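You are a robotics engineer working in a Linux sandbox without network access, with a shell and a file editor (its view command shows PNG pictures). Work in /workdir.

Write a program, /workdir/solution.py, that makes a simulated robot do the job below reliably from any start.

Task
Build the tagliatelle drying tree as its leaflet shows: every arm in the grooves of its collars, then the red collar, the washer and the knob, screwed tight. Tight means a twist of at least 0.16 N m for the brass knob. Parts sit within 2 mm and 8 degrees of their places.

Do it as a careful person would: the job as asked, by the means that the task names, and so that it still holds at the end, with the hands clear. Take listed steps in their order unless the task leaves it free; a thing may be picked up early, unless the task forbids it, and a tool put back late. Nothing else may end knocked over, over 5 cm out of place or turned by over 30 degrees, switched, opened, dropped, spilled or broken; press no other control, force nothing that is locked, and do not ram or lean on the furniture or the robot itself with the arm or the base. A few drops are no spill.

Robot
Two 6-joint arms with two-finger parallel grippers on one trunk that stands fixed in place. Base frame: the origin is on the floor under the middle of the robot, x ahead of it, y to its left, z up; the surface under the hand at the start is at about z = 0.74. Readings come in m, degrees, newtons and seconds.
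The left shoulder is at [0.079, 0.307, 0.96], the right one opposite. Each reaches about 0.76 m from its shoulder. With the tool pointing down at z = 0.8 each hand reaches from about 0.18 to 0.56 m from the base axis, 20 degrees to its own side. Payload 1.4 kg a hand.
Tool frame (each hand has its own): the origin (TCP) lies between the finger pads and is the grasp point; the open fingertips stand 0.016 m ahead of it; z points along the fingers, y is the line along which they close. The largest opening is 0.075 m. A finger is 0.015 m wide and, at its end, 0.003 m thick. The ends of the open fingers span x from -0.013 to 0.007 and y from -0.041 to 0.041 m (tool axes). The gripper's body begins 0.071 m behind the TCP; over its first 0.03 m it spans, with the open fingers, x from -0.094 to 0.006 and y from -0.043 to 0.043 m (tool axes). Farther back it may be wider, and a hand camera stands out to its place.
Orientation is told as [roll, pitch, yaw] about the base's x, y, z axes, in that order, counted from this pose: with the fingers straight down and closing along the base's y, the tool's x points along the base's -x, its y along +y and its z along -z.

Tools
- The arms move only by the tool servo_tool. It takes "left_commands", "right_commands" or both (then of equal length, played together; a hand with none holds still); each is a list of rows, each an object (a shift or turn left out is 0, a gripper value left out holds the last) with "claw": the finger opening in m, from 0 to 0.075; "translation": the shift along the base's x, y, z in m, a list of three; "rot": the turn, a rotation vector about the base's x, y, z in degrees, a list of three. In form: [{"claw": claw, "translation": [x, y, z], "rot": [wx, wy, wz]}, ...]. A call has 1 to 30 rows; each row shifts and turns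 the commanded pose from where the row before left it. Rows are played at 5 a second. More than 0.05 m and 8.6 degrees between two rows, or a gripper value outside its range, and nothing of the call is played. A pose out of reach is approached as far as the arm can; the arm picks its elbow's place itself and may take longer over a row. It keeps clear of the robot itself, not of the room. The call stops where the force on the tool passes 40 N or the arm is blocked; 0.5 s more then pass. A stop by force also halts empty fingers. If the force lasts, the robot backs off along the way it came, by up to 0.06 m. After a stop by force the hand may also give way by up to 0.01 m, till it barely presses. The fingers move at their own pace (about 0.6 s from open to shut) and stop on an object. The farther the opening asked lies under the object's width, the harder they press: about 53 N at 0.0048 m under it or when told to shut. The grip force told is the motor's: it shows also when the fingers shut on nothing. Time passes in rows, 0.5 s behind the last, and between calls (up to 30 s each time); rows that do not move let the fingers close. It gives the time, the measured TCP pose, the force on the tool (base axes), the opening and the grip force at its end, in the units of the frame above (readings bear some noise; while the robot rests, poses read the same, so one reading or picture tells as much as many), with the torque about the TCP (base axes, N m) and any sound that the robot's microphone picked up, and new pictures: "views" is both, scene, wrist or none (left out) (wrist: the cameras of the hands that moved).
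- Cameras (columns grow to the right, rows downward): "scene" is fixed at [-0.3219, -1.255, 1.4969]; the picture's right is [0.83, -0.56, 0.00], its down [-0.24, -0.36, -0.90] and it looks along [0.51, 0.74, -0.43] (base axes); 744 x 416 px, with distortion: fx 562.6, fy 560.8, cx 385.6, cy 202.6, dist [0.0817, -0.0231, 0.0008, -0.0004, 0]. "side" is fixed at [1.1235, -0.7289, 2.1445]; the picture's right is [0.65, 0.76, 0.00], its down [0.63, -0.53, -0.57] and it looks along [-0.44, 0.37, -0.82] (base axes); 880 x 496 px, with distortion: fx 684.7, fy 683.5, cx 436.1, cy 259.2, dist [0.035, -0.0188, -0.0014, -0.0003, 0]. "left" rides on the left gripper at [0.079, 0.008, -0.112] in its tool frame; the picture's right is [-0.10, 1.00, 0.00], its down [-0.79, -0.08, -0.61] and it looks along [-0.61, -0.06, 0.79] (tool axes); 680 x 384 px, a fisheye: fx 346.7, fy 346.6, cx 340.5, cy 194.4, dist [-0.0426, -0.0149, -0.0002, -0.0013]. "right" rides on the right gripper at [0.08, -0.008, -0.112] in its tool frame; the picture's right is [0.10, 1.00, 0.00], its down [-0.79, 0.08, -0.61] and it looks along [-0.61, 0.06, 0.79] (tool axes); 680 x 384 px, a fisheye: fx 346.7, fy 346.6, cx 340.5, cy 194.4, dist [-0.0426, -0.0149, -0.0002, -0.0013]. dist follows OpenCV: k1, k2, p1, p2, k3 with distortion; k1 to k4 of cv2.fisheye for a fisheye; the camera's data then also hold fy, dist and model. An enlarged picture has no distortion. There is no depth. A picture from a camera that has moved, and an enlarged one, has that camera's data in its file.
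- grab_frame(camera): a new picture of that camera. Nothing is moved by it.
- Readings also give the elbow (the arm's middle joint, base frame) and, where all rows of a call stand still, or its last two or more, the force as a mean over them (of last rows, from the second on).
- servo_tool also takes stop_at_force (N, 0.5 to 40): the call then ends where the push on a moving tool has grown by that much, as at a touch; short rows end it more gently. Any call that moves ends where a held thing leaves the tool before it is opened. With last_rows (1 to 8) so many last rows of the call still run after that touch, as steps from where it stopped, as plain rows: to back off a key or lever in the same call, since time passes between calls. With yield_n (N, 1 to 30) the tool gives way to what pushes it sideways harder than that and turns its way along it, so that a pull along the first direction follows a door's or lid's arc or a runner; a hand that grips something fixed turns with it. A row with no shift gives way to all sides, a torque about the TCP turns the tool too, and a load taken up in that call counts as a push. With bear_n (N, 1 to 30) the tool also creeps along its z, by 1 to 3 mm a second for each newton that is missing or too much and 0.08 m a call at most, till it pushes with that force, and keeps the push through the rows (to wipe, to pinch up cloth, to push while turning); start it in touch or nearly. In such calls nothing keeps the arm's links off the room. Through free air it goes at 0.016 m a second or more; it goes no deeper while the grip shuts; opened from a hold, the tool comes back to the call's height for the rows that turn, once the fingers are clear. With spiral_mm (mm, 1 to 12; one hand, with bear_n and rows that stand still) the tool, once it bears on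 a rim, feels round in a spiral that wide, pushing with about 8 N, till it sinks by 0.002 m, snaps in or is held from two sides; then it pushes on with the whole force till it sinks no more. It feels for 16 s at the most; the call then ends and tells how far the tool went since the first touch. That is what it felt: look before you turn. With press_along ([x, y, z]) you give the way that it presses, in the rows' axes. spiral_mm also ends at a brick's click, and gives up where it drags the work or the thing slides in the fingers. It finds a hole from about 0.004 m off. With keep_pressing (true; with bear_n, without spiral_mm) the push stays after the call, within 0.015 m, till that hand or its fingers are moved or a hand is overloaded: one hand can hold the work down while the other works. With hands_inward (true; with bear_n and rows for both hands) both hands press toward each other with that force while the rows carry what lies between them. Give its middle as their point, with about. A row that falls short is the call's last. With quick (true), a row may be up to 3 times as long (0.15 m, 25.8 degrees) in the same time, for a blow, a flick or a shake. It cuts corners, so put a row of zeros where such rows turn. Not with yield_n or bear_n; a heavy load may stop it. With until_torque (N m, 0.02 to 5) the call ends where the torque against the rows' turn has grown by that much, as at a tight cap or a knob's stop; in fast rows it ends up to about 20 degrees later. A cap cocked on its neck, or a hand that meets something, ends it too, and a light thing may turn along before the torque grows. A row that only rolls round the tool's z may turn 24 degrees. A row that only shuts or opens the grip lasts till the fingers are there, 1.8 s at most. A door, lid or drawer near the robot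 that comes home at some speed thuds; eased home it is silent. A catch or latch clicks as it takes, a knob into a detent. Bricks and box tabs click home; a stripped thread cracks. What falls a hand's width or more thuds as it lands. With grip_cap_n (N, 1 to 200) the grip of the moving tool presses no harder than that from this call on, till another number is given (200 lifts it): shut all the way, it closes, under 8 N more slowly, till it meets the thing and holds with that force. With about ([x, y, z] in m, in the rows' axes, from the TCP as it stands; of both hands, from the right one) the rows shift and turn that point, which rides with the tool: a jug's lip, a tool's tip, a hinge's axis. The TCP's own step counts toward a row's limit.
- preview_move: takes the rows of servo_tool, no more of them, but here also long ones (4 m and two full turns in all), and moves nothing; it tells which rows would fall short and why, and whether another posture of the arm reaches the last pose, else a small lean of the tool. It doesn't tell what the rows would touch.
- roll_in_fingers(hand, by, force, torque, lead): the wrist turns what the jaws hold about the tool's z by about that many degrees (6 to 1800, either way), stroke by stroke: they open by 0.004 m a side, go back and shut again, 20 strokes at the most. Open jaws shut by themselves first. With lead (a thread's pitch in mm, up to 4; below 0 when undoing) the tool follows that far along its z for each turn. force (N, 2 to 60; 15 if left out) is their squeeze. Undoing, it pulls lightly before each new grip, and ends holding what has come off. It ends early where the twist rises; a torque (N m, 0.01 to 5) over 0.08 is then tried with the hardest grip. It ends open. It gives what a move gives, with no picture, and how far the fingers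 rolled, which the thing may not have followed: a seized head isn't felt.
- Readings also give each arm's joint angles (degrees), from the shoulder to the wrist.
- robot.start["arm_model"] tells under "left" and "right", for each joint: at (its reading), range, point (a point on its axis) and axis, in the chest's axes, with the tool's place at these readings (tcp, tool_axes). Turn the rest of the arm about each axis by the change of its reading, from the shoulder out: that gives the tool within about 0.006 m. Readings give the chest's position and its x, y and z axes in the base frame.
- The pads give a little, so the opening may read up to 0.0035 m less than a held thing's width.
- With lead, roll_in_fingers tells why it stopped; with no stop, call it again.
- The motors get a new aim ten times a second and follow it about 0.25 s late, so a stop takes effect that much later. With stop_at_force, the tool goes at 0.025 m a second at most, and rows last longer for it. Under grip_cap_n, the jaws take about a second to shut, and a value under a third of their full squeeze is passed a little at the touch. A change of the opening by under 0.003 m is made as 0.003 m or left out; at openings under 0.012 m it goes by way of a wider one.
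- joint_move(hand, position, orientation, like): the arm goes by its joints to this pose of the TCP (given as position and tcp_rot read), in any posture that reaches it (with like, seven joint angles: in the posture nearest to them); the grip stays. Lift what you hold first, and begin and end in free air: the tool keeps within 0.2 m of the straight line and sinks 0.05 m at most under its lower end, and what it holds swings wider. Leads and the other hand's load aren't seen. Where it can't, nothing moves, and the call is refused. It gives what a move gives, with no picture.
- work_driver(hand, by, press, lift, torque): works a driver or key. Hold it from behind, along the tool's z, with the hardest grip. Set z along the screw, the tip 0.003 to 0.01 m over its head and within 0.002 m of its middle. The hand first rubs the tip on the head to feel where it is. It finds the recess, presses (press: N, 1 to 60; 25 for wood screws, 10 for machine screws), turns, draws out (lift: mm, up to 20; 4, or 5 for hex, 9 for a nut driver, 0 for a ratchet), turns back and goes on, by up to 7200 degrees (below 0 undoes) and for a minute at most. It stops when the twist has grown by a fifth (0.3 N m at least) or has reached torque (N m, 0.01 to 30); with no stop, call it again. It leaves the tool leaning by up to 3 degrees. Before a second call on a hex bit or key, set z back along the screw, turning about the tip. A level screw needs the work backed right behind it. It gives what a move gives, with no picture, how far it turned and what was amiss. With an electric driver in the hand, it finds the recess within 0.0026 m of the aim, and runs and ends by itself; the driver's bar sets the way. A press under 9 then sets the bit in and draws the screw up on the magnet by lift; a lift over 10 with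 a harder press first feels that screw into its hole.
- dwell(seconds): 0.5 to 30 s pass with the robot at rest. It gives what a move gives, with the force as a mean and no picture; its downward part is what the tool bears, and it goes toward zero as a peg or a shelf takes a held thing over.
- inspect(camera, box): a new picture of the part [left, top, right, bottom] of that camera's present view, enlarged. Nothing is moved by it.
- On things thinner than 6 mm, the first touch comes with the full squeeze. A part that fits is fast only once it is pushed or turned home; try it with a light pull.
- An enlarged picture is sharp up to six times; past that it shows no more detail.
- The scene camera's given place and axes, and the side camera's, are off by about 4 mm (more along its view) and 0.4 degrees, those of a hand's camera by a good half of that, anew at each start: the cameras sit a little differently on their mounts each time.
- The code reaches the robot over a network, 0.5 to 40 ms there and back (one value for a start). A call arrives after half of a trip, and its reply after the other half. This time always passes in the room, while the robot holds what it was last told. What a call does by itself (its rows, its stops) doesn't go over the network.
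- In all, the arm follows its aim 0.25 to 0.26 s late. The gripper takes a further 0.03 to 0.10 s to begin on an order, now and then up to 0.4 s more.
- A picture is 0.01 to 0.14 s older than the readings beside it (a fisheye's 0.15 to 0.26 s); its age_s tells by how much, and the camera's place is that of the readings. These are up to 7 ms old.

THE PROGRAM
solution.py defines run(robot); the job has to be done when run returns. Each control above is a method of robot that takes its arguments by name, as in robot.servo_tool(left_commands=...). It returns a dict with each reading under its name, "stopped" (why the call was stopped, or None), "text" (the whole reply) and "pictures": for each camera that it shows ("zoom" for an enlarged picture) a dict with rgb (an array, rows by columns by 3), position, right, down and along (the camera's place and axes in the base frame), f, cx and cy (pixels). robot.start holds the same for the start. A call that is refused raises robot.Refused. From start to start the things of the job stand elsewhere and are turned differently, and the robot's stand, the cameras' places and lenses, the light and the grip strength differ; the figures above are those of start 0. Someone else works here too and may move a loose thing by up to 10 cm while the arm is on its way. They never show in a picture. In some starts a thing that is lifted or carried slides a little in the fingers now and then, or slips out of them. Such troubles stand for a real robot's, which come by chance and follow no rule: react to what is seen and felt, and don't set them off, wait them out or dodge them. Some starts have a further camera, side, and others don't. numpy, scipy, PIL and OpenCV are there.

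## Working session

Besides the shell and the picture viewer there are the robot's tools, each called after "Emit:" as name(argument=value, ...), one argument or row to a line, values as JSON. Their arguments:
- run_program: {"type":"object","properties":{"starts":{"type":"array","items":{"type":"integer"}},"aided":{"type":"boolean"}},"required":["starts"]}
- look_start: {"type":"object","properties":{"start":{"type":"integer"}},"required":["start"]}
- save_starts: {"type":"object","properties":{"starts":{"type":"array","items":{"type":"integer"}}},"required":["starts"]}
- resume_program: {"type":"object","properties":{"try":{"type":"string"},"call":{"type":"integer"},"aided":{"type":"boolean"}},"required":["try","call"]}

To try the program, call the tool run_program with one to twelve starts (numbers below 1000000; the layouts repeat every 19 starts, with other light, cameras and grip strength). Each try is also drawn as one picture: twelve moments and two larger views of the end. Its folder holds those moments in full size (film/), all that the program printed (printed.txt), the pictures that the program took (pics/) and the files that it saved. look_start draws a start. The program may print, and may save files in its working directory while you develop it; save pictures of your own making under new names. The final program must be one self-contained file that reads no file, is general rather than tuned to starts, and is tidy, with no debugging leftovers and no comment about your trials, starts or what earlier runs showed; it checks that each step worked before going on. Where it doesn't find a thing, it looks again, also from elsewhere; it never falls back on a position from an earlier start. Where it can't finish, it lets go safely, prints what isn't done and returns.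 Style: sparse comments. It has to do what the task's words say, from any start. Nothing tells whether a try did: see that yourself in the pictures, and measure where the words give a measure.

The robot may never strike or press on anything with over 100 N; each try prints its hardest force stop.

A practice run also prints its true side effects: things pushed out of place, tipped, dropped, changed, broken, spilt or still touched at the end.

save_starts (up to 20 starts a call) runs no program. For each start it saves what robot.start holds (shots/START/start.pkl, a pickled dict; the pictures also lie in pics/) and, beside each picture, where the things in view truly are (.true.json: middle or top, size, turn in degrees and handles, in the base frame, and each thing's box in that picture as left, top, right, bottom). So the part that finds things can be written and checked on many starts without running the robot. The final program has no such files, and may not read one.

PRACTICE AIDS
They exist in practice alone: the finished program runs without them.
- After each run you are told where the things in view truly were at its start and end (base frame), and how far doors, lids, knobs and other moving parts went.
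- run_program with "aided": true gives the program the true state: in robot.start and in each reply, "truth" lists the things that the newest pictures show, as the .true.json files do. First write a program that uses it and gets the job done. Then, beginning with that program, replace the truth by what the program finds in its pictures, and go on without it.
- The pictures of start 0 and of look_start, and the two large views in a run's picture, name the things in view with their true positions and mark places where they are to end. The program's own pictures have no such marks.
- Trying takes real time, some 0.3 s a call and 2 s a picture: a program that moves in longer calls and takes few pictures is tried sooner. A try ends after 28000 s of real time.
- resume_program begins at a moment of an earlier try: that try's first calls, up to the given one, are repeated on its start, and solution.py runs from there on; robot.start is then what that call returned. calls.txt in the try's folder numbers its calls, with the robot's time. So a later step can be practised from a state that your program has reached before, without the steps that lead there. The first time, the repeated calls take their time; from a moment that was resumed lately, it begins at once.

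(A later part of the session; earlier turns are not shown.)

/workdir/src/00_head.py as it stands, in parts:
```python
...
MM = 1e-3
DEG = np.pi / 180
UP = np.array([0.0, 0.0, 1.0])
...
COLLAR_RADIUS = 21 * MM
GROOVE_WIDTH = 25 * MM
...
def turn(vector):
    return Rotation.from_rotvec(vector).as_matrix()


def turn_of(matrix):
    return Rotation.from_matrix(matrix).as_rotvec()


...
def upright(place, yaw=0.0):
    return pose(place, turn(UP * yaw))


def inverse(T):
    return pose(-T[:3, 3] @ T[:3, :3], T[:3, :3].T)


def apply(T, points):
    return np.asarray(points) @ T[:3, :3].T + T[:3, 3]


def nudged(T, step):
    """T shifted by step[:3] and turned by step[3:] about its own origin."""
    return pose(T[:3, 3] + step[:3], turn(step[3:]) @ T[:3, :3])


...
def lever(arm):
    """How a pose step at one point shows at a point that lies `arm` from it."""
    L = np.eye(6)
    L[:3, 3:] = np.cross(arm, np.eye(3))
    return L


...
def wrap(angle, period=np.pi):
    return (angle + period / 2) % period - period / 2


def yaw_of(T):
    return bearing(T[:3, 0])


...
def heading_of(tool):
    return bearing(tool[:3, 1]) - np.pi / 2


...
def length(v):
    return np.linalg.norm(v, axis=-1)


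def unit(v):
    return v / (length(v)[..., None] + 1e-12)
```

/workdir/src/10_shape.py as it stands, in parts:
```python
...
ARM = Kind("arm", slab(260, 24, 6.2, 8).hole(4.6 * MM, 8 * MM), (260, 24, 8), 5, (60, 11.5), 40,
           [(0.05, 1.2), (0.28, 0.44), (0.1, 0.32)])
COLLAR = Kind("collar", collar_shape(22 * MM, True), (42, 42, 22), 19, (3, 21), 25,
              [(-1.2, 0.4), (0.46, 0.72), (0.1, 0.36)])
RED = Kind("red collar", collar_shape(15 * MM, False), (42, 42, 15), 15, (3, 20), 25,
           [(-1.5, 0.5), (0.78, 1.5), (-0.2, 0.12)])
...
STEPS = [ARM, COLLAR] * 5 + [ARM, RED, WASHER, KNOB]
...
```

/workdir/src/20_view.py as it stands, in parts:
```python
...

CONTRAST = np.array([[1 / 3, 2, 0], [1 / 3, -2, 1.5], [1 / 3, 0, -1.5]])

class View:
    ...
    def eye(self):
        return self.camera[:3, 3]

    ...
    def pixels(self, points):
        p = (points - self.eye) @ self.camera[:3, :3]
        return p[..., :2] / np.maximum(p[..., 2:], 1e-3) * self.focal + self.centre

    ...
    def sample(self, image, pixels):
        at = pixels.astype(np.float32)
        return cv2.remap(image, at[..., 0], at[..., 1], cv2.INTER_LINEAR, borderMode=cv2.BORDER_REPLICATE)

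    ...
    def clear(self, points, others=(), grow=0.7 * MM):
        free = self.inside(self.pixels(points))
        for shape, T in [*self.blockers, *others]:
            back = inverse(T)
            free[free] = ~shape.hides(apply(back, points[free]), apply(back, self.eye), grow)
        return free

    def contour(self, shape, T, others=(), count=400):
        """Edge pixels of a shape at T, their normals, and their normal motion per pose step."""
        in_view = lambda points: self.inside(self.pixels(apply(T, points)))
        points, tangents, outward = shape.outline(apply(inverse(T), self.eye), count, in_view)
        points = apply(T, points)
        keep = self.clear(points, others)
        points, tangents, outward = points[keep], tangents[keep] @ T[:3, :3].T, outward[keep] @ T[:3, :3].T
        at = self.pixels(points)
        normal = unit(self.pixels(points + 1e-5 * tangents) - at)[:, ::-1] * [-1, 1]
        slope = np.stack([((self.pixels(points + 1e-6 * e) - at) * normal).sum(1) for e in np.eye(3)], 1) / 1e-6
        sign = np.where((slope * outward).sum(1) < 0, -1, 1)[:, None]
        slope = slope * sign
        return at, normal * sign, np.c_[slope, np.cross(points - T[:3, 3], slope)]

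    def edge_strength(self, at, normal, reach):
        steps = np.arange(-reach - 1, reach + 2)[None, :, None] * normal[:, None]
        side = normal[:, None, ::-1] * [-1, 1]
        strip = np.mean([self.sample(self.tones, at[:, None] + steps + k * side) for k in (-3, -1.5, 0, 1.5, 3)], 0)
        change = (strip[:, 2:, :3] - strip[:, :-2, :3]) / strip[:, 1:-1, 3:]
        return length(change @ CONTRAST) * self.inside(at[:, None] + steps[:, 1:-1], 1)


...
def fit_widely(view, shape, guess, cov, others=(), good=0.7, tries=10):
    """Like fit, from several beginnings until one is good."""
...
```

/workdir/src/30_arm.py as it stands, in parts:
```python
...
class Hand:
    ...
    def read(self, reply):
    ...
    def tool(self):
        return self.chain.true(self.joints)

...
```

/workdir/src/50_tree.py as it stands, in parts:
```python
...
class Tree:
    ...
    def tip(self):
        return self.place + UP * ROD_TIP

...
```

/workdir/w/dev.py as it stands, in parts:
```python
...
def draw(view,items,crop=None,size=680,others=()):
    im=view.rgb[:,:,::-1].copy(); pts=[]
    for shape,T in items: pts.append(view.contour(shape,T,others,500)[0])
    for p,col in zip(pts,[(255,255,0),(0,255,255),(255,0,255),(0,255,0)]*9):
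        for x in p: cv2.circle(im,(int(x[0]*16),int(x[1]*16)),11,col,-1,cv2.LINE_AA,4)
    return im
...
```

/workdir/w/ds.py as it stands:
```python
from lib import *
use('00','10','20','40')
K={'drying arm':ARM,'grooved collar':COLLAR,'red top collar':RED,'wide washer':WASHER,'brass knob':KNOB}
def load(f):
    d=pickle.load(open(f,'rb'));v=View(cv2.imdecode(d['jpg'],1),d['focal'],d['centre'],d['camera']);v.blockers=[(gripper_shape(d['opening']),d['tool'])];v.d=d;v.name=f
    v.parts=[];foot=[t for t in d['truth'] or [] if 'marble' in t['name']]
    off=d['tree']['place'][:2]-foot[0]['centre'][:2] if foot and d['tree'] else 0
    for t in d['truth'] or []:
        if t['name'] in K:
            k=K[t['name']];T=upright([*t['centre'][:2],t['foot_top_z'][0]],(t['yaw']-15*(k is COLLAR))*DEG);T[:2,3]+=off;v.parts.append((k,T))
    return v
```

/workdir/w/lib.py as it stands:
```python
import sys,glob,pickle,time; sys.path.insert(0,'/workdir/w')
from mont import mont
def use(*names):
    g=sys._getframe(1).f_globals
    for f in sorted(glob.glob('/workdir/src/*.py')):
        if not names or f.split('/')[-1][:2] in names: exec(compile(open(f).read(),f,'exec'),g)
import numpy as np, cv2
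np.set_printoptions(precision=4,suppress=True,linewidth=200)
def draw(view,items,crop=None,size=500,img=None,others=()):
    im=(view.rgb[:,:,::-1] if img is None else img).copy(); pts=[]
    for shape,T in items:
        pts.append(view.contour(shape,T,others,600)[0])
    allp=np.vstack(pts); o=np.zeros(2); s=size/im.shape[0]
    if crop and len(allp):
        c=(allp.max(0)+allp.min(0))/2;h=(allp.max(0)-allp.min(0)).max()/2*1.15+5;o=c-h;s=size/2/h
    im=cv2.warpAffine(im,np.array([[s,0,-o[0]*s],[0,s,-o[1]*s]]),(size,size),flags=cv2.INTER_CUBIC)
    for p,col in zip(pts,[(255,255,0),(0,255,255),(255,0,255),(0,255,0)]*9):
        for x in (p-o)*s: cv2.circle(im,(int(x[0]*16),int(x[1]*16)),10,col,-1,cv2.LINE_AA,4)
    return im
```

```bash
cd /workdir && grep -n "checkpoint" runs/018_start51/log.txt | tail -14 | cut -c1-80; ls runs/018_start51/dbg | tail -42 | tr '\n' ' '; grep -E "top |close|regrip " runs/018_start51/log.txt | tail -20 | cut -c1-200
```

```text
230:369 793s checkpoint picked10
248:391 839s checkpoint done10
256:403 867s checkpoint done10
264:417 906s checkpoint done11
270:429 936s checkpoint picked11
282:445 966s checkpoint done11
290:458 991s checkpoint done11
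298:470 1008s checkpoint done11
306:482 1024s checkpoint done11
314:494 1041s checkpoint done11
322:506 1058s checkpoint done11
330:518 1075s checkpoint done11
338:530 1092s checkpoint done11
346:542 1109s checkpoint done11
0288_tip.jpg 0296_top.jpg 0299_survey.jpg 0301_close.jpg 0309_tip.jpg 0311_tip.jpg 0313_tip.jpg 0321_top.jpg 0334_top.jpg 0336_survey.jpg 0338_close.jpg 0346_tip.jpg 0348_tip.jpg 0350_tip.jpg 0352_tip.jpg 0360_top.jpg 0363_survey.jpg 0365_close.jpg 0372_tip.jpg 0374_tip.jpg 0376_tip.jpg 0378_tip.jpg 0380_tip.jpg 0383_tip.jpg 0391_top.jpg 0403_top.jpg 0417_top.jpg 0420_survey.jpg 0423_close.jpg 0433_tip.jpg 0435_tip.jpg 0437_tip.jpg 0445_top.jpg 0458_top.jpg 0470_top.jpg 0482_top.jpg 0494_top.jpg 0506_top.jpg 0518_top.jpg 0530_top.jpg 0542_top.jpg room.png 403 867s regrip right 86.47003528125742 45.0 -22.400146162852373 1.242305500168906
417 906s top 0.81 trunk 0.65 above -0.61 yaw 64.3 off 0.2 [ 0.94 -0.5  -2.11  0.03 -0.26  0.05] | TRUE drying above -1 off ideal 1 tilt 0
423 928s close 0.76 [-3.22 -0.68  0.7  -0.19  0.42 -0.09]
445 966s top 0.85 trunk 0.67 above 2.85 yaw 64.9 off 0.8 [ 0.18 -0.23  1.35 -0.05 -0.24  0.94] | TRUE red above 2 off ideal -46 tilt 0
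445 966s regrip left -36.60526466663313 45.0 -0.8387417921517301 0.9041937089607586
458 991s top 0.81 trunk 0.74 above 3.23 yaw 62.9 off -1.2 [ 0.06 -0.1   1.73 -0.   -0.11 -1.14] | TRUE red above 2 off ideal -45 tilt 0
458 991s regrip left -37.61233207709401 45.0 1.1753930287700305 0.9058769651438502
470 1008s top 0.81 trunk 0.73 above 3.04 yaw 63.6 off -0.5 [ 0.18 -0.16  1.54  0.03 -0.07 -0.56] | TRUE red above 2 off ideal -44 tilt 0
470 1008s regrip left -37.2597039515455 45.0 0.47013677767299744 0.9023506838883649
482 1024s top 0.82 trunk 0.73 above 3.18 yaw 64.0 off -0.0 [ 0.04 -0.09  1.68 -0.1  -0.12  0.06] | TRUE red above 2 off ideal -44 tilt 0
482 1024s regrip left -37.04622428026747 45.0 0.04317743511694347 0.9002158871755848
494 1041s top 0.83 trunk 0.73 above 3.15 yaw 63.4 off -0.6 [ 0.01 -0.18  1.65  0.07  0.07 -0.69] | TRUE red above 2 off ideal -42 tilt 0
494 1041s regrip left -37.34142917044951 45.0 0.6335872154810243 0.9031679360774052
506 1058s top 0.79 trunk 0.73 above 3.15 yaw 64.6 off 0.6 [-0.22 -0.18  1.65 -0.07 -0.12  0.65] | TRUE red above 2 off ideal -42 tilt 0
506 1058s regrip left -36.73547431535343 45.0 -0.5783224947111295 0.9028916124735556
518 1075s top 0.82 trunk 0.75 above 3.04 yaw 62.0 off -2.1 [ 0.19 -0.    1.54 -0.07 -0.02 -2.19] | TRUE red above 2 off ideal -42 tilt 0
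518 1075s regrip left -38.069777792875115 45.0 2.090284460332239 0.9104514223016611
530 1092s top 0.84 trunk 0.73 above 3.13 yaw 64.8 off 0.7 [ 0.2  -0.05  1.63 -0.08 -0.05  0.53] | TRUE red above 2 off ideal -41 tilt 0
530 1092s regrip left -36.6761757565113 45.0 -0.696919612395385 0.903484598061977
542 1109s top 0.81 trunk 0.73 above 3.01 yaw 64.8 off 0.7 [ 0.08  0.03  1.51 -0.09 -0.06  0.53] | TRUE red above 2 off ideal -40 tilt 0
```

```bash
cd /workdir && cat > w/crop.py <<'E'
# crop.py out size cols files(.pkl views)... : raw crop round first pose + overlay
from ds import *
out,size,cols=sys.argv[1],int(sys.argv[2]),int(sys.argv[3]);kind=globals()[sys.argv[4]];ims=[]
for f in sys.argv[5:]:
    v=load(f);T=v.d['poses'][0];p=v.pixels(apply(T,kind.cloud));c=(p.max(0)+p.min(0))/2;h=min((p.max(0)-p.min(0)).max()/2*1.3,400);s=size/2/h;o=c-h
    ims.append(cv2.warpAffine(v.rgb[:,:,::-1],np.array([[s,0,-o[0]*s],[0,s,-o[1]*s]]),(size,size),flags=cv2.INTER_CUBIC))
while len(ims)%cols: ims.append(0*ims[0])
cv2.imwrite(out,np.vstack([np.hstack(ims[i:i+cols]) for i in range(0,len(ims),cols)]))
E
cd w && V=../runs/018_start51/views && python3 crop.py m1.png 400 3 RED $V/0423_close.pkl $V/0433_tip.pkl $V/0437_tip.pkl $V/0445_top.pkl $V/0458_top.pkl $V/0542_top.pkl
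```

```text
(no output)
```

View /workdir/w/m1.png

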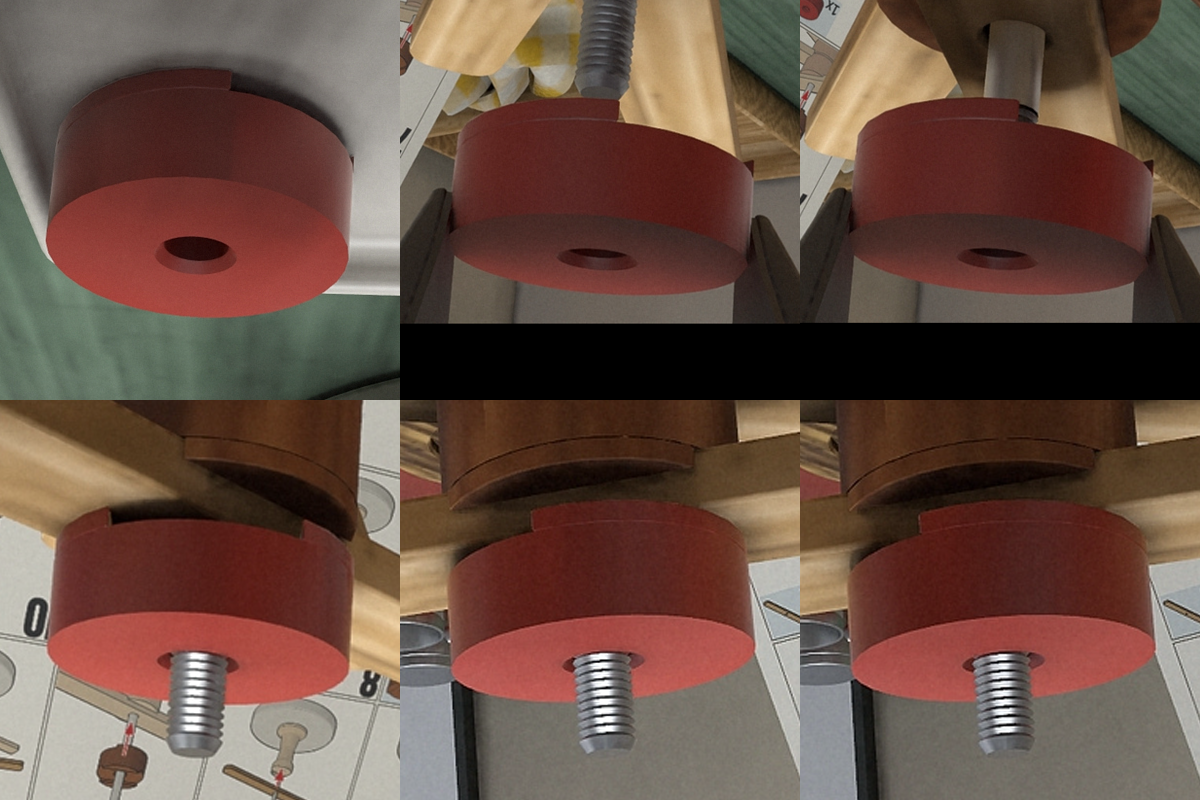

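```bash
cd /workdir/w && cat > t4.py <<'E'
from ds import *
ims=[]
for f in ['0423_close','0433_tip','0458_top']:
    v=load(f'../runs/018_start51/views/{f}.pkl');T=v.d['poses'][0]
    ims.append(draw(v,[(RED.shape,T)],1,400))
    sc=[]
    for a in np.arange(0,180,10):
        S=T@upright([0,0,0],a*DEG);at,n,_=v.contour(RED.shape,S,(),500);s=v.edge_strength(at,n,3).max(1);sc.append((s**2/(s**2+.01)).mean())
    print(f,np.round(sc,2))
cv2.imwrite('m1.png',np.hstack(ims))
E
python3 t4.py
```

```text
0423_close [0.8  0.8  0.8  0.8  0.81 0.81 0.81 0.81 0.81 0.81 0.82 0.82 0.82 0.83 0.82 0.81 0.81 0.8 ]
0433_tip [0.84 0.83 0.83 0.83 0.83 0.84 0.84 0.84 0.84 0.84 0.85 0.86 0.88 0.88 0.88 0.87 0.86 0.84]
0458_top [0.85 0.85 0.86 0.86 0.86 0.86 0.86 0.85 0.85 0.85 0.86 0.86 0.86 0.85 0.86 0.85 0.85 0.85]
```

View /workdir/w/m1.png

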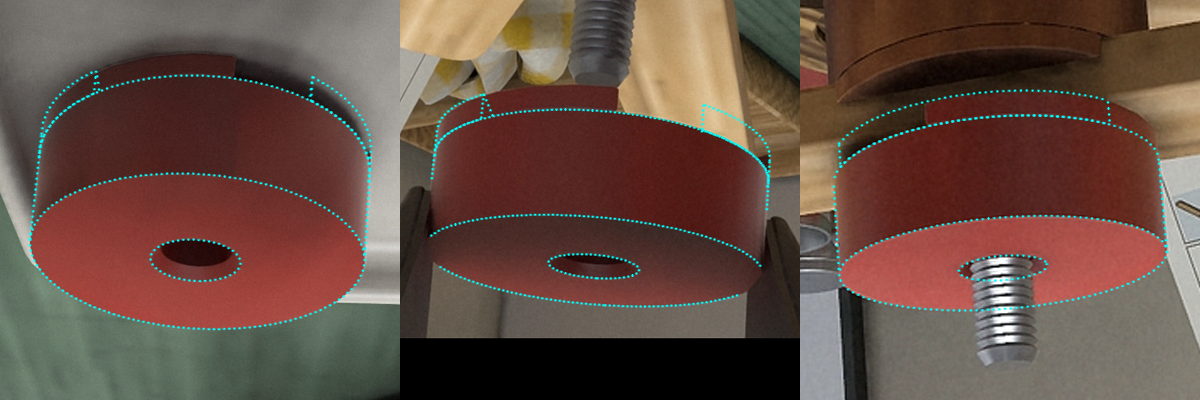

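```bash
cd /workdir/w && cat > t4.py <<'E'
from ds import *
def notch_turn(view,T,others=()):
    a=np.arange(0,360,1.5)*DEG
    out=np.c_[np.cos(a),np.sin(a),0*a]
    band,body=(apply(T,out*COLLAR_RADIUS+UP*z*MM) for z in (1.5,5))
    facing=((out@T[:3,:3].T)*unit(view.eye-band)*[1,1,0]).sum(1)
    w=np.clip(facing-0.15,0,0.4)*view.clear(band,others,0)*view.clear(body,others,0)
    c=[np.log(view.sample(view.tones,view.pixels(p)[None])[0,:,:3]) for p in (band,body)]
    d=length((c[0]-c[1])@CONTRAST)
    open_=d**2/(d**2+0.3**2)-0.5
    notch=np.abs(np.sin(a[None]-a[:120,None]))<GROOVE_WIDTH/2/COLLAR_RADIUS
    s=notch@(w*open_)-(~notch)@(w*open_)
    return a[s.argmax()],2*s.max()/max(w.sum(),1e-6)
for f in sorted(glob.glob('../runs/01[5-8]*/views/*close.pkl')+glob.glob('../runs/01[5-8]*/views/*top.pkl')):
    v=load(f);T=v.d['poses'][0]
    near=[(length((S[:3,3]-T[:3,3])*[1,1,3]),k,S) for k,S in v.parts]
    if not near: continue
    dd,k,S=min(near,key=lambda x:x[0])
    if k not in(RED,COLLAR) or dd>0.02: continue
    a,s=notch_turn(v,T)
    print(f[8:],k.name,f'edge {wrap(yaw_of(T)-yaw_of(S))/DEG:.1f} colour {wrap(yaw_of(T)+a-yaw_of(S))/DEG:.1f} score {s:.2f}')
E
python3 t4.py
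```

```text
016_start5/views/0090_close.pkl collar edge -0.1 colour -0.1 score 0.64
016_start5/views/0118_top.pkl collar edge -0.7 colour 5.3 score 0.77
016_start5/views/0149_close.pkl collar edge 0.7 colour 0.7 score 0.69
016_start5/views/0174_top.pkl collar edge 0.1 colour 0.1 score 0.86
016_start5/views/0207_close.pkl collar edge 0.1 colour 0.1 score 0.76
016_start5/views/0224_top.pkl collar edge 0.3 colour -1.2 score 0.75
016_start5/views/0251_close.pkl collar edge -0.4 colour -0.4 score 0.84
016_start5/views/0272_top.pkl collar edge -0.3 colour -0.3 score 0.71
016_start5/views/0316_close.pkl collar edge -0.5 colour -0.5 score 0.75
016_start5/views/0337_top.pkl collar edge -0.7 colour -0.7 score 0.65
018_start21/views/0094_close.pkl collar edge -0.2 colour -1.7 score 0.65
018_start21/views/0116_top.pkl collar edge -0.2 colour -0.2 score 0.80
018_start21/views/0149_close.pkl collar edge 0.5 colour 0.5 score 0.68
018_start21/views/0176_top.pkl collar edge 0.4 colour 0.4 score 0.80
018_start21/views/0211_close.pkl collar edge 1.0 colour 1.0 score 0.56
018_start21/views/0228_top.pkl collar edge -0.1 colour -0.1 score 0.77
018_start21/views/0266_close.pkl collar edge 0.0 colour 0.0 score 0.77
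018_start21/views/0285_top.pkl collar edge -0.4 colour -0.4 score 0.78
018_start31/views/0087_close.pkl collar edge -0.2 colour -0.2 score 0.61
018_start31/views/0116_top.pkl collar edge -0.4 colour 4.1 score 0.81
018_start31/views/0680_close.pkl collar edge 0.5 colour -5.5 score 0.50
018_start31/views/0762_top.pkl collar edge 0.7 colour 0.7 score 0.74
018_start38/views/0086_close.pkl collar edge -0.0 colour 4.5 score 0.31
018_start38/views/0116_top.pkl collar edge 0.0 colour 0.0 score 0.80
018_start38/views/0146_close.pkl collar edge -0.3 colour 49.2 score 0.64
018_start38/views/0167_close.pkl collar edge 0.1 colour 0.1 score 0.82
018_start38/views/0170_close.pkl collar edge 0.3 colour -89.7 score 0.48
018_start38/views/0188_close.pkl collar edge 0.3 colour 0.3 score 0.81
018_start38/views/0206_close.pkl collar edge 0.9 colour 38.4 score 0.72
018_start51/views/0093_close.pkl collar edge 0.4 colour 0.4 score 0.65
018_start51/views/0119_top.pkl collar edge 0.1 colour 1.6 score 0.81
018_start51/views/0150_close.pkl collar edge 0.6 colour 53.1 score 0.76
018_start51/views/0163_close.pkl collar edge 0.3 colour 0.3 score 0.80
018_start51/views/0196_top.pkl collar edge 0.6 colour 0.6 score 0.82
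018_start51/views/0223_close.pkl collar edge 0.1 colour 52.6 score 0.64
018_start51/views/0244_top.pkl collar edge 1.0 colour 1.0 score 0.82
018_start51/views/0275_close.pkl collar edge 0.1 colour 0.1 score 0.65
018_start51/views/0296_top.pkl collar edge 0.0 colour 0.0 score 0.86
018_start51/views/0338_close.pkl collar edge -0.2 colour -0.2 score 0.70
018_start51/views/0360_top.pkl collar edge 0.8 colour 0.8 score 0.81
018_start51/views/0423_close.pkl red collar edge 46.7 colour 0.2 score 0.75
018_start51/views/0445_top.pkl red collar edge 47.9 colour -0.1 score 0.74
018_start51/views/0458_top.pkl red collar edge 44.9 colour -0.1 score 0.82
018_start51/views/0470_top.pkl red collar edge 44.6 colour -0.4 score 0.82
018_start51/views/0482_top.pkl red collar edge 45.0 colour 0.0 score 0.82
018_start51/views/0494_top.pkl red collar edge 42.4 colour -1.1 score 0.82
018_start51/views/0506_top.pkl red collar edge 43.6 colour 0.1 score 0.78
018_start51/views/0518_top.pkl red collar edge 41.0 colour -1.0 score 0.76
018_start51/views/0530_top.pkl red collar edge 42.8 colour -0.7 score 0.83
018_start51/views/0542_top.pkl red collar edge 41.8 colour -0.2 score 0.77
```

```bash
cd /workdir && awk '$1>=117 && $1<=240' runs/018_start31/log.txt | cut -c1-150 | sed 's/  */ /g' | head -90
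```

```text
119 247s survey a0.76 a0.66 a0.79 a0.65
119 247s grasp [ 0.17 19.31 42. 0. 0. 42. 7.93]
121 254s close 0.77 [-4.11 1.07 -0.03 1.63 -0.76 0.09]
125 261s gripped 0.0231 [ 2.42 -0.99 0.8 -0.05 -0.11 0.02]
127 263s load 0.76 [-0.74 0.33 0.31 0.72 -0.09 0.27] tilt 1.1 open 0.0231
127 263s checkpoint picked2
130 271s load 0.62 [ 0.08 -0.17 -2.33 -0.57 2.69 -0.08] tilt 1.6 open 0.0231
130 271s rod 0.73 [ 0.64 -1.89 -1.25] hole [-1.25 4.7 13.39]
132 275s load 0.62 [ 0.72 0.01 -0.23 0.32 -0.08 -0.07] tilt 0.6 open 0.0231
132 275s rod 0.76 [ 0.65 -1.26 -1.5 ] hole [-0.6 -0.12 16.54]
134 279s load 0.62 [-0.68 -0.06 0.15 -0.37 0.11 0.05] tilt 1.0 open 0.0231
134 279s rod 0.74 [ 0.5 -1.53 -1.54] hole [-2.29 1.33 15.45]
136 284s load 0.62 [-0.01 -0.02 -0.01 -0.03 0.01 -0.01] tilt 1.0 open 0.0231
136 284s rod 0.73 [ 0.37 -1.52 -1.27] hole [-2.33 1.29 15.35]
138 288s load 0.61 [ 0.61 0.06 -0.13 0.35 -0.09 -0.05] tilt 0.6 open 0.0231
138 288s rod 0.75 [ 1.25 -1.04 -1.68] hole [-0.83 -0.13 17.59]
141 294s load 0.62 [ 4.61 -1.05 -9.25 -0.31 6.66 0.45] tilt 10.0 open 0.0231
141 294s rod 0.67 [ 1.02 0.31 -0.46] hole [ 2.17 -5.48 -19.12]
143 297s load 0.59 [-0.19 -0. 0.01 -0.16 0.03 0.02] tilt 11.3 open 0.0231
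143 297s rod 0.64 [ 1.26 0.21 -0.37] hole [ 1.81 -5.12 -30.2 ]
146 302s load 0.59 [-0.59 0.09 0.05 0.03 0.11 -0.06] tilt 1.7 open 0.0231
146 302s rod 0.82 [0.09 0.91 0.04] hole [-1.81 2.34 16.7 ]
148 306s load 0.60 [ 0.02 -0.03 -0.06 -0.02 0.03 -0.01] tilt 1.7 open 0.0231
148 306s rod 0.81 [-1.09 0.01 0.35] hole [-2.17 1.26 18.01]
150 309s load 0.61 [ 0.45 0.49 0.38 0.22 -0.24 0.28] tilt 0.2 open 0.0231
150 309s rod 0.72 [ 0.09 -2.09 -1.35] hole [0.48 1.49 0.67]
152 311s load 0.61 [-0.56 -0.36 -0.22 -0.2 0.16 -0.24] tilt 0.3 open 0.0231
152 311s rod 0.73 [-0.51 -1.96 -1.3 ] hole [ 1.8 -0.14 0.14]
155 315s load 0.60 [ 0.37 -0.14 -0.11 -0.04 0.01 -0.02] tilt 1.8 open 0.0231
155 315s rod 0.82 [-1.4 0.16 -0.46] hole [ 0.3 0.45 15.61]
157 320s load 0.58 [-0.07 0.01 0. -0.01 0.01 -0. ] tilt 1.8 open 0.0231
157 320s rod 0.81 [-0.01 0.7 0.06] hole [-1.02 0.05 15.62]
159 322s load 0.62 [ 0.26 0.02 0.12 0.05 -0.14 0.04] tilt 0.4 open 0.0231
159 322s rod 0.72 [ 1.24 -0.63 -1.45] hole [ 0.92 -0.05 0.38]
161 324s load 0.60 [-0.09 -0.01 0.01 -0.04 -0. -0.02] tilt 0.5 open 0.0231
161 324s rod 0.74 [ 1.33 -0.46 -1.48] hole [ 1.82 -0.96 0.25]
164 329s load 0.59 [-0.57 0.1 0.02 -0.09 0.06 -0.03] tilt 1.6 open 0.0231
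164 329s rod 0.77 [0.14 0.76 0.11] hole [-2.88 2.32 15.53]
166 333s load 0.60 [ 0.45 -0.12 -0.08 0.09 -0.01 0. ] tilt 1.8 open 0.0231
166 333s rod 0.78 [0.01 0.56 0.01] hole [-2.28 1.55 17.61]
168 336s load 0.61 [ 0.1 0.04 0.07 -0.09 -0.05 0.03] tilt 0.3 open 0.0231
168 336s rod 0.73 [ 0.6 -1.69 -1.57] hole [0.61 0.79 0.51]
170 338s load 0.61 [-0.16 0.04 0.04 0.1 -0. -0. ] tilt 0.4 open 0.0231
170 338s rod 0.73 [ 0.7 -0.98 -1.13] hole [ 1.73 -0.28 0.21]
173 343s load 0.59 [-0.47 0.01 -0.04 -0.14 0.07 -0.05] tilt 2.3 open 0.0231
173 343s rod 0.84 [-1.16 -0.13 0.05] hole [ 2.8 -1.95 20.15]
175 347s load 0.60 [ 0.08 -0. -0.01 0.01 -0. 0.01] tilt 1.8 open 0.0231
175 347s rod 0.84 [-0.21 0.62 0.02] hole [ 0.4 -1.31 18.68]
177 351s load 0.60 [ 0.55 -0.12 -0.06 0.17 -0.03 0.02] tilt 1.9 open 0.0231
177 351s rod 0.84 [-0.54 0.46 0.09] hole [ 0.29 -1.75 18.52]
179 356s load 0.59 [-0.24 0.04 0.03 -0.09 0.02 -0.01] tilt 1.8 open 0.0231
179 356s rod 0.84 [ 0.49 1.32 -0.01] hole [ 0.16 -1.34 19.2 ]
181 360s load 0.59 [-0.16 0.02 0.01 -0.02 0.02 -0.01] tilt 1.5 open 0.0231
181 360s rod 0.81 [-0.2 0.91 0.01] hole [-0.45 -0.98 18.45]
183 363s load 0.60 [ 0.41 -0.05 0.15 0.13 -0.25 0.02] tilt 0.2 open 0.0231
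183 363s rod 0.73 [ 0.85 -1.14 -1.81] hole [ 1.81 -1.36 0.37]
185 365s load 0.58 [ 0.1 -0.01 -0.02 -0.06 -0.01 0.01] tilt 0.2 open 0.0231
185 365s rod 0.73 [ 0.84 -1.21 -1.8 ] hole [ 2.6 -2.99 -1.3 ]
188 370s load 0.60 [-0.82 0.13 0.08 -0.08 0.06 -0.04] tilt 2.0 open 0.0231
188 370s rod 0.82 [-0.32 0.72 0. ] hole [-1.61 1.68 20.73]
190 374s load 0.59 [ 0.08 0.02 0.03 0.07 -0.02 0.01] tilt 1.2 open 0.0231
190 374s rod 0.79 [-1.15 -0.58 0.43] hole [-3.11 4.06 17.75]
192 377s load 0.59 [ 0.71 -0.17 0.06 -0.2 -0.26 0.02] tilt 0.4 open 0.0231
192 377s rod 0.72 [-0.78 -2.67 -1.42] hole [-0.24 2.64 0.22]
194 379s load 0.59 [ 0.07 -0.03 0.03 0.36 -0.03 -0.02] tilt 0.1 open 0.0231
194 379s rod 0.72 [-1.17 -3.18 -1.41] hole [1.27 1.28 0.17]
195 382s SETBACK the arm did not go onto the rod
198 388s checkpoint done2
198 388s checkpoint picked2
201 395s load 0.60 [-0.26 0.04 -0. -0.05 0.05 -0.01] tilt 2.0 open 0.0231
201 395s rod 0.77 [0.61 0.08 1.87] hole [-1.24 -0.05 16.58]
203 399s load 0.59 [-0.15 0.06 0.01 -0.14 0.01 0.01] tilt 1.6 open 0.0231
203 399s rod 0.80 [-0.55 0.26 0.07] hole [-1.36 -0. 17.46]
205 404s load 0.59 [ 0.16 -0.01 -0. 0.06 -0.01 0.02] tilt 1.5 open 0.0231
205 404s rod 0.80 [-0.9 0.12 0.2 ] hole [-1.08 0.41 17.11]
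207 408s load 0.60 [ 0.11 0.17 0.24 0.29 -0.11 0.09] tilt 1.5 open 0.0231
207 408s rod 0.80 [-0.77 -0.19 0.49] hole [-1.67 0.95 16.6 ]
209 410s load 0.60 [ 0.8 1.06 0.78 0.01 -0.52 0.6 ] tilt 0.4 open 0.0231
209 410s rod 0.73 [ 0. -2.35 -1.35] hole [ 2.97 -0.47 1.1 ]
211 412s load 0.60 [-0.56 0.55 0.24 -0.06 -0.05 0.18] tilt 0.6 open 0.0231
211 412s rod 0.73 [-0.24 -1.46 -0.82] hole [ 4.73 -2.8 -0.5 ]
214 417s load 0.58 [ 0.45 0.1 0.25 0.15 -0.16 0.1 ] tilt 1.8 open 0.0231
214 417s rod 0.79 [-0.23 1.02 -0.4 ] hole [ 0.56 0.05 14.38]
216 422s load 0.61 [-0.93 -1.76 -1.33 -0.32 0.71 -0.93] tilt 0.7 open 0.0231
216 422s rod 0.79 [-0.29 0.39 -0.26] hole [-2.18 0.57 12.2 ]
218 426s load 0.61 [ 0.23 -0.07 -0.04 -0.13 -0.01 -0. ] tilt 0.9 open 0.0231
218 426s rod 0.79 [-1.73 -1.04 0.16] hole [-0.71 0.55 12.67]
220 428s load 0.60 [-0.1 -0.08 -0.05 -0.04 0. -0.05] tilt 0.5 open 0.0231
220 428s rod 0.73 [-0.83 -3.07 -1.38] hole [0.63 0.96 0.12]
222 430s load 0.58 [ 0.61 -0.09 -0.05 0.27 -0.07 0.03] tilt 0.4 open 0.0231
```

```bash
cd /workdir/w && D=../runs/018_start31/dbg && cat mont.py && python3 mont.py m1.png 2 0.8 $D/0130_tip.jpg $D/0141_tip.jpg $D/0146_tip.jpg $D/0150_tip.jpg
```

```text
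import sys,cv2,numpy as np
def mont(files,out,cols=2,scale=1.0,labels=None):
    ims=[]
    for i,f in enumerate(files):
        im=cv2.imread(f) if isinstance(f,str) else f.copy()
        if im is None: im=np.zeros((100,100,3),np.uint8)
        im=cv2.resize(im,None,fx=scale,fy=scale,interpolation=cv2.INTER_AREA if scale<1 else cv2.INTER_CUBIC)
        lab=labels[i] if labels else (f[-32:] if isinstance(f,str) else str(i))
        cv2.putText(im,lab,(4,14),0,0.45,(0,0,0),3);cv2.putText(im,lab,(4,14),0,0.45,(0,255,255),1)
        ims.append(im)
    h=max(i.shape[0] for i in ims);w=max(i.shape[1] for i in ims)
    rows=(len(ims)+cols-1)//cols
    M=np.zeros((rows*h,cols*w,3),np.uint8)
    for k,im in enumerate(ims):
        M[k//cols*h:k//cols*h+im.shape[0],k%cols*w:k%cols*w+im.shape[1]]=im
    cv2.imwrite(out,M)
if __name__=='__main__':
    mont(sys.argv[4:],sys.argv[1],int(sys.argv[2]),float(sys.argv[3]))
```

View /workdir/w/m1.png

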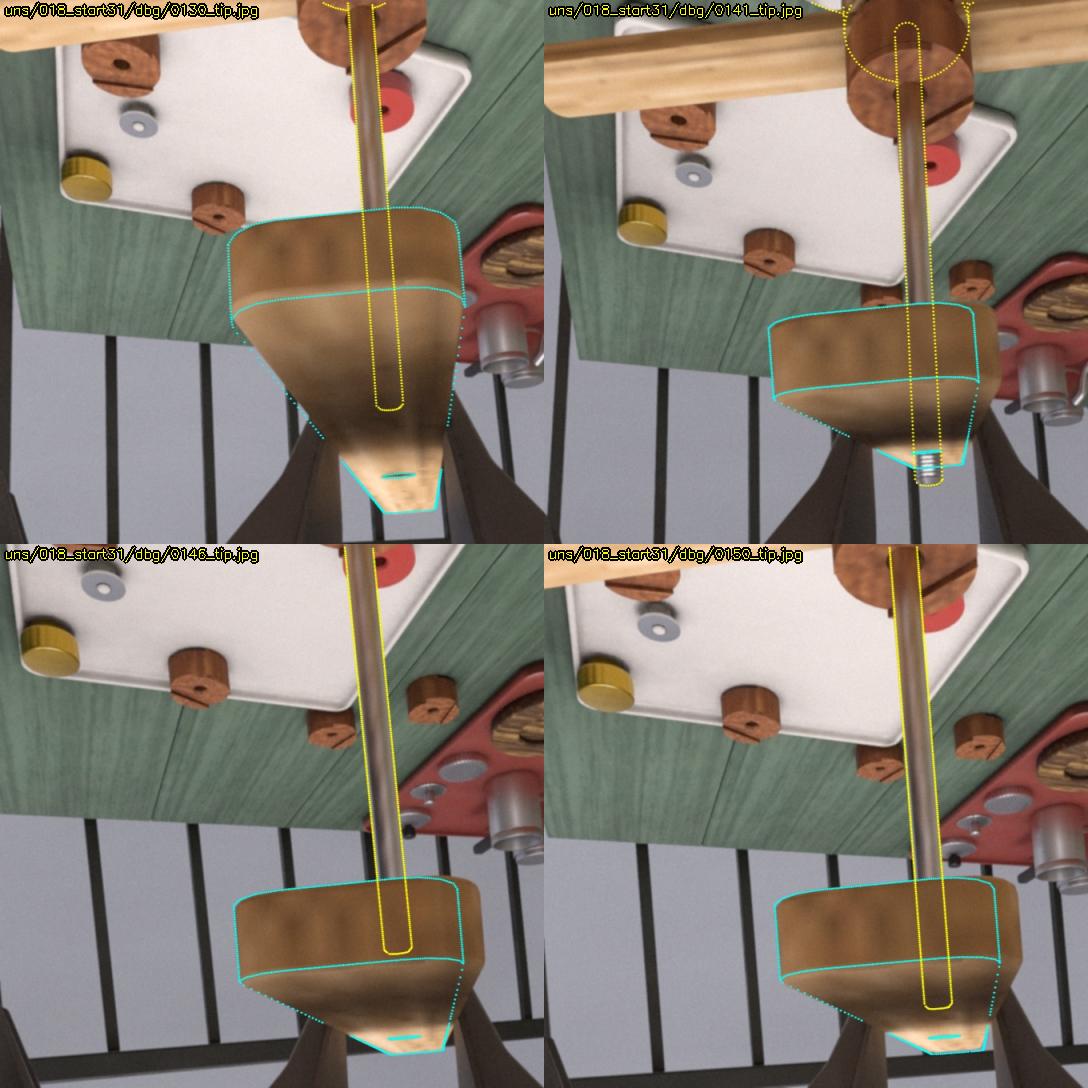

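```bash
cd /workdir/w && cat > t4.py <<'E'
from ds import *
ims=[]
def rel(tool,T):
    F=upright(tool[:3,3],heading_of(tool));X=inverse(F)@T;return np.r_[X[:3,3]*1e3,np.degrees(turn_of(X[:3,:3]))].round(1)
for f in ['0130','0138','0141','0146','0150','0209','0220']:
    v=load(f'../runs/018_start31/views/{f}_tip.pkl');T=v.d['poses'][0];tool=v.d['tool']
    frame=np.kron(np.eye(2),turn(UP*heading_of(tool)));L=lever(T[:3,3]-tool[:3,3])@frame
    cov=L@np.diag(np.r_[np.array([5,.7,4])*MM,np.array([1.5,6,1.2])*DEG]**2)@L.T
    t=time.time();s=fit_widely(v,ARM.shape,T,cov,good=.72,tries=12)
    tr=max([t for t in v.d['truth'] if t['name']=='drying arm'],key=lambda t:t['centre'][2])
    print(f,rel(tool,T),rel(tool,s.T),round(s.support,2),round(time.time()-t,1),tr['centre'],tr['tilt'],s.T[:3,3].round(3))
    ims.append(draw(v,[(ARM.shape,s.T)],1,300))
cv2.imwrite('m1.png',np.hstack(ims[:4]))
E
python3 t4.py
```

```text
0130 [ 57.1   0.3 -13.3   0.4   1.5   0.2] [ 57.1   0.3 -13.3   0.3   1.5   0.2] 0.63 0.8 [0.488, -0.087, 1.029] 1 [ 0.49  -0.086  1.025]
0138 [ 58.    0.2 -12.6   0.3   0.5   0.1] [ 59.1   0.1 -12.8   0.1   0.3   0. ] 0.66 0.8 [0.488, -0.091, 1.034] 0 [ 0.492 -0.091  1.029]
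0141 [ 61.9  -1.2 -24.6  -1.1   9.9   0.5] [ 61.6  -0.3 -24.5  -0.6   9.9  -0.3] 0.63 0.8 [0.489, -0.09, 0.999] 10 [ 0.495 -0.093  0.994]
0146 [ 64.8  -0.4 -11.9   0.9  -1.4   0.5] [ 58.5   0.3 -11.2   1.2  -1.    0. ] 0.62 0.7 [0.484, -0.081, 1.034] 2 [ 0.487 -0.079  1.03 ]
0150 [ 64.9  -0.1 -13.2   0.2  -0.1   0.8] [ 64.9  -0.1 -13.2   0.2  -0.1   0.8] 0.61 0.7 [0.487, -0.084, 1.017] 0 [ 0.491 -0.089  1.012]
0209 [ 65.5   0.6 -12.9   0.1  -0.4   1.2] [ 65.7   0.5 -12.9  -0.   -0.4   1.2] 0.61 0.7 [0.488, -0.086, 1.017] 0 [ 0.494 -0.092  1.013]
0220 [ 64.5  -0.6 -14.2  -0.1   0.5   0.5] [ 57.9   0.  -13.2   0.1   1.    0. ] 0.6 0.7 [0.488, -0.084, 1.017] 1 [ 0.488 -0.085  1.013]
```

View /workdir/w/m1.png

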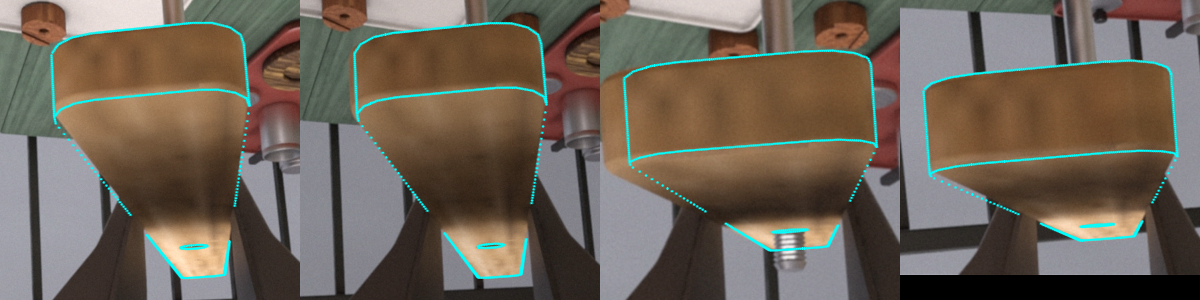

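```bash
cd /workdir && cat > w/moved.py <<'E'
import pickle,numpy as np,glob,sys
for d in sorted(glob.glob('runs/'+sys.argv[1]+'*')):
    try: L=pickle.load(open(d+'/log.pkl','rb'))
    except Exception as e: continue
    seen=[];out=[]
    for n,name,k,r in L:
        for t in r.get('truth') or []:
            c=np.array(t['centre'])
            if c[2]>0.80 and 'marble' not in t['name']: continue
            same=[s for s in seen if s[0]==t['name']]
            if not any(np.linalg.norm(s[1][:2]-c[:2])<0.012 for s in same):
                if len(same)>={'drying arm':6,'grooved collar':5}.get(t['name'],1): out.append(f"{n}:{t['name']}{c.round(2).tolist()}")
                seen.append((t['name'],c))
    print(d[5:],out[:8])
E
python3 w/moved.py 01; ls runs/018_start21; tail -30 runs/018_start21/printed.txt
```

```text
010_start5 ['22:marble tree foot[0.61, 0.03, 0.89]', '33:marble tree foot[0.55, -0.01, 0.89]', '36:marble tree foot[0.52, 0.0, 0.88]', '37:marble tree foot[0.49, -0.03, 0.88]']
011_start5 []
012_start5 ['24:marble tree foot[0.56, -0.0, 0.88]', '26:marble tree foot[0.54, -0.0, 0.88]']
013_start5 ['24:marble tree foot[0.52, -0.02, 0.88]', '25:marble tree foot[0.5, -0.02, 0.88]']
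015_start5 ['24:marble tree foot[0.52, -0.04, 0.88]', '26:marble tree foot[0.51, -0.01, 0.88]']
016_start5 ['24:marble tree foot[0.57, 0.0, 0.88]', '25:marble tree foot[0.54, -0.0, 0.88]', '26:marble tree foot[0.51, -0.01, 0.88]']
018_start21 ['26:marble tree foot[0.57, -0.03, 0.88]', '27:marble tree foot[0.54, -0.04, 0.88]', '28:marble tree foot[0.51, -0.04, 0.88]']
018_start31 ['777:marble tree foot[0.48, -0.07, 0.88]', '779:marble tree foot[0.5, -0.11, 0.88]', '779:drying arm[0.54, 0.31, 0.76]', '779:drying arm[0.54, 0.26, 0.76]', '779:drying arm[0.54, 0.21, 0.76]', '779:drying arm[0.54, 0.16, 0.76]', '779:drying arm tray[0.54, 0.18, 0.75]']
018_start38 ['26:marble tree foot[0.48, -0.12, 0.88]', '27:marble tree foot[0.45, -0.12, 0.88]']
018_start51 ['26:marble tree foot[0.52, -0.04, 0.88]', '27:marble tree foot[0.51, -0.05, 0.88]']
calls.txt
cp_116.pkl
cp_128.pkl
cp_144.pkl
cp_153.pkl
cp_176.pkl
cp_185.pkl
cp_206.pkl
cp_215.pkl
cp_228.pkl
cp_239.pkl
cp_256.pkl
cp_262.pkl
cp_270.pkl
cp_285.pkl
cp_295.pkl
cp_310.pkl
cp_323.pkl
cp_328.pkl
cp_333.pkl
cp_338.pkl
cp_343.pkl
cp_348.pkl
cp_353.pkl
cp_358.pkl
cp_363.pkl
cp_368.pkl
cp_55.pkl
cp_67.pkl
cp_89.pkl
cp_98.pkl
dbg
film
film.png
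log.pkl
log.txt
pics
printed.txt
solution.py
views
Traceback (most recent call last):
  File "solution.py", line 1670, in run
    job.build()
    ~~~~~~~~~^^
  File "solution.py", line 1609, in build
    raise Setback(f"the {STEPS[level].name} could not be put in its place")
<run_path>.Setback: the collar could not be put in its place
```

```bash
cd /workdir && python3 - <<'E'
import re
p='src/20_view.py';s=open(p).read()
s=s.replace('''        sign = np.where((slope * outward).sum(1) < 0, -1, 1)[:, None]
        slope = slope * sign
        return at, normal * sign, np.c_[slope, np.cross(points - T[:3, 3], slope)]''','''        step = np.where((slope * outward).sum(1) < 0, -1, 1) * np.maximum(length(slope) * FINEST, 1)
        slope = slope / step[:, None]
        return at, normal * step[:, None], np.c_[slope, np.cross(points - T[:3, 3], slope)]''')
s=s.replace('''"""Edge pixels of a shape at T, their normals, and their normal motion per pose step."""''','''"""Edge pixels of a shape at T, steps across the edges, and their motion in such steps per pose step."""''')
s=s.replace("CONTRAST = np","FINEST = 0.2 * MM\nCONTRAST = np")
open(p,'w').write(s)
E
cd w && cat > t5.py <<'E'
from ds import *
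import ds
rng=np.random.default_rng(0)
def kind_of(v):
    o=v.d['opening']
    return STEPS[len(v.d['tree']['yaws'])]
def loadfit(v,kind,T,tool,mode):
    frame=np.kron(np.eye(2),turn(UP*heading_of(tool)));L=lever(T[:3,3]-tool[:3,3])@frame
    C=lambda s:L@np.diag(np.r_[np.array(s[:3])*MM,np.array(s[3:])*DEG]**2)@L.T
    cov=C([1.5,.5,1.5,1,2,.7 if kind is ARM else 2])
    seen=fit_widely(v,kind.shape,T,cov,good=.6,tries=4 if mode==0 else 0)
    if mode==0:
        if seen.support<.55: seen=max(seen,fit_widely(v,kind.shape,T,12*cov,good=.6),key=lambda f:f.support)
    else:
        wide=C([4,.5,4,1,7,.7 if kind is ARM else 3])
        o=fit_widely(v,kind.shape,T,wide,good=.8,tries=mode)
        seen=o if o.support>seen.support+.01 else seen
    return seen
files=sorted(glob.glob('../runs/018*/views/*tip.pkl'))
files=[f for f in files if not('start31' in f and int(f[-12:-8])>138)][::4]
for fin in map(float,sys.argv[1:]):
    ds.FINEST=fin*MM;sup={};ok={};dev={};t0=time.time()
    for f in files:
        v=load(f);k=kind_of(v);T=v.d['poses'][0];tool=v.d['tool']
        ref=loadfit(v,k,T,tool,0);sup.setdefault(k.name,[]).append(ref.support)
        fr=turn(UP*heading_of(tool));dev.setdefault(k.name,[]).append(fr.T@(ref.T-T)[:3,3]*1e3)
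        for mode in(0,4):
            r=np.random.default_rng(len(f)+int(f[-12:-8]))
            for _ in range(2):
                mv=np.r_[fr@np.array([r.uniform(-4,4),0,r.uniform(-4,4)])*MM,fr[:,1]*r.uniform(-10,10)*DEG]
                G=nudged(tool,mv)@inverse(tool)@ref.T
                s=loadfit(v,k,G,tool,mode);ok.setdefault((k.name,mode),[]).append(length((s.T-ref.T)[:3,3])<1.2*MM)
    print('FINEST',fin,len(files),round(time.time()-t0))
    for k in sup: print('  ',k,np.percentile(sup[k],[0,50,100]).round(2),'dev',np.mean(dev[k],0).round(2),np.std(dev[k],0).round(2),[np.mean(ok[k,m]).round(2) for m in(0,4)])
E
(python3 t5.py 0 0.15 > /tmp/a.txt &  python3 t5.py 0.25 0.35 > /tmp/b.txt; wait); cat /tmp/a.txt /tmp/b.txt
```

```text
FINEST 0.0 24 54
   arm [0.62 0.72 0.73] dev [ 0. -0.  0.] [0.04 0.   0.01] [np.float64(1.0), np.float64(1.0)]
   collar [0.78 0.8  0.84] dev [-0.  0.  0.] [0.03 0.   0.01] [np.float64(1.0), np.float64(1.0)]
   red collar [0.82 0.82 0.82] dev [ 0.14  0.03 -0.03] [0. 0. 0.] [np.float64(1.0), np.float64(1.0)]
FINEST 0.15 24 20
   arm [0.69 0.74 0.78] dev [-0.04  0.01  0.01] [0.52 0.05 0.12] [np.float64(0.79), np.float64(1.0)]
   collar [0.79 0.82 0.85] dev [-0.02  0.    0.  ] [0.03 0.01 0.01] [np.float64(1.0), np.float64(1.0)]
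   red collar [0.83 0.83 0.83] dev [ 0.18  0.01 -0.04] [0. 0. 0.] [np.float64(1.0), np.float64(1.0)]
FINEST 0.25 24 36
   arm [0.76 0.79 0.81] dev [-0.09 -0.05 -0.08] [0.42 0.03 0.08] [np.float64(0.62), np.float64(0.94)]
   collar [0.83 0.85 0.86] dev [-0.09 -0.02  0.01] [0.16 0.01 0.03] [np.float64(1.0), np.float64(1.0)]
   red collar [0.87 0.87 0.87] dev [ 0.24 -0.03 -0.06] [0. 0. 0.] [np.float64(1.0), np.float64(1.0)]
FINEST 0.35 24 16
   arm [0.83 0.86 0.88] dev [-0.01 -0.07 -0.1 ] [0.31 0.03 0.07] [np.float64(0.68), np.float64(1.0)]
   collar [0.82 0.84 0.85] dev [ 0.06 -0.   -0.03] [0.13 0.01 0.03] [np.float64(0.92), np.float64(1.0)]
   red collar [0.88 0.88 0.88] dev [ 0.62 -0.04 -0.14] [0. 0. 0.] [np.float64(1.0), np.float64(1.0)]
```

```bash
cd /workdir/w && cat > t4.py <<'E'
from ds import *
import ds
exec(open('t5.py').read().split('files=')[0])
def rel(tool,T):
    F=upright(tool[:3,3],heading_of(tool));X=inverse(F)@T;return np.r_[X[:3,3]*1e3,np.degrees(turn_of(X[:3,:3]))].round(1)
for fin in (0,.15,.25):
  ds.FINEST=fin*MM;out=[]
  for f in ['0130','0138','0141','0146','0150','0209','0220','0222']:
    v=load(f'../runs/018_start31/views/{f}_tip.pkl');T=v.d['poses'][0];tool=v.d['tool']
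    s=loadfit(v,ARM,T,tool,4);out.append(f'{rel(tool,s.T)[0]}/{s.support:.2f}')
  print(fin,*out)
ds.FINEST=0
ims=[]
for f in ['018_start31/views/0130','018_start21/views/0131']:
    f=sorted(glob.glob('../runs/'+f[:-3]+'1[3-9]?_tip.pkl'))[0]
    v=load(f);T=loadfit(v,ARM,v.d['poses'][0],v.d['tool'],4).T;ims.append(draw(v,[(ARM.shape,T)],1,640))
cv2.imwrite('m1.png',np.hstack(ims))
E
python3 t4.py
```

```text
0 57.1/0.62 58.9/0.66 61.8/0.61 58.5/0.62 65.0/0.61 65.7/0.61 64.5/0.60 65.3/0.58
0.15 58.7/0.72 58.9/0.71 61.0/0.71 58.8/0.71 64.9/0.70 65.6/0.70 64.0/0.69 64.0/0.68
0.25 58.6/0.78 58.7/0.78 60.1/0.75 60.6/0.74 64.4/0.74 64.5/0.73 60.3/0.74 59.8/0.75
```

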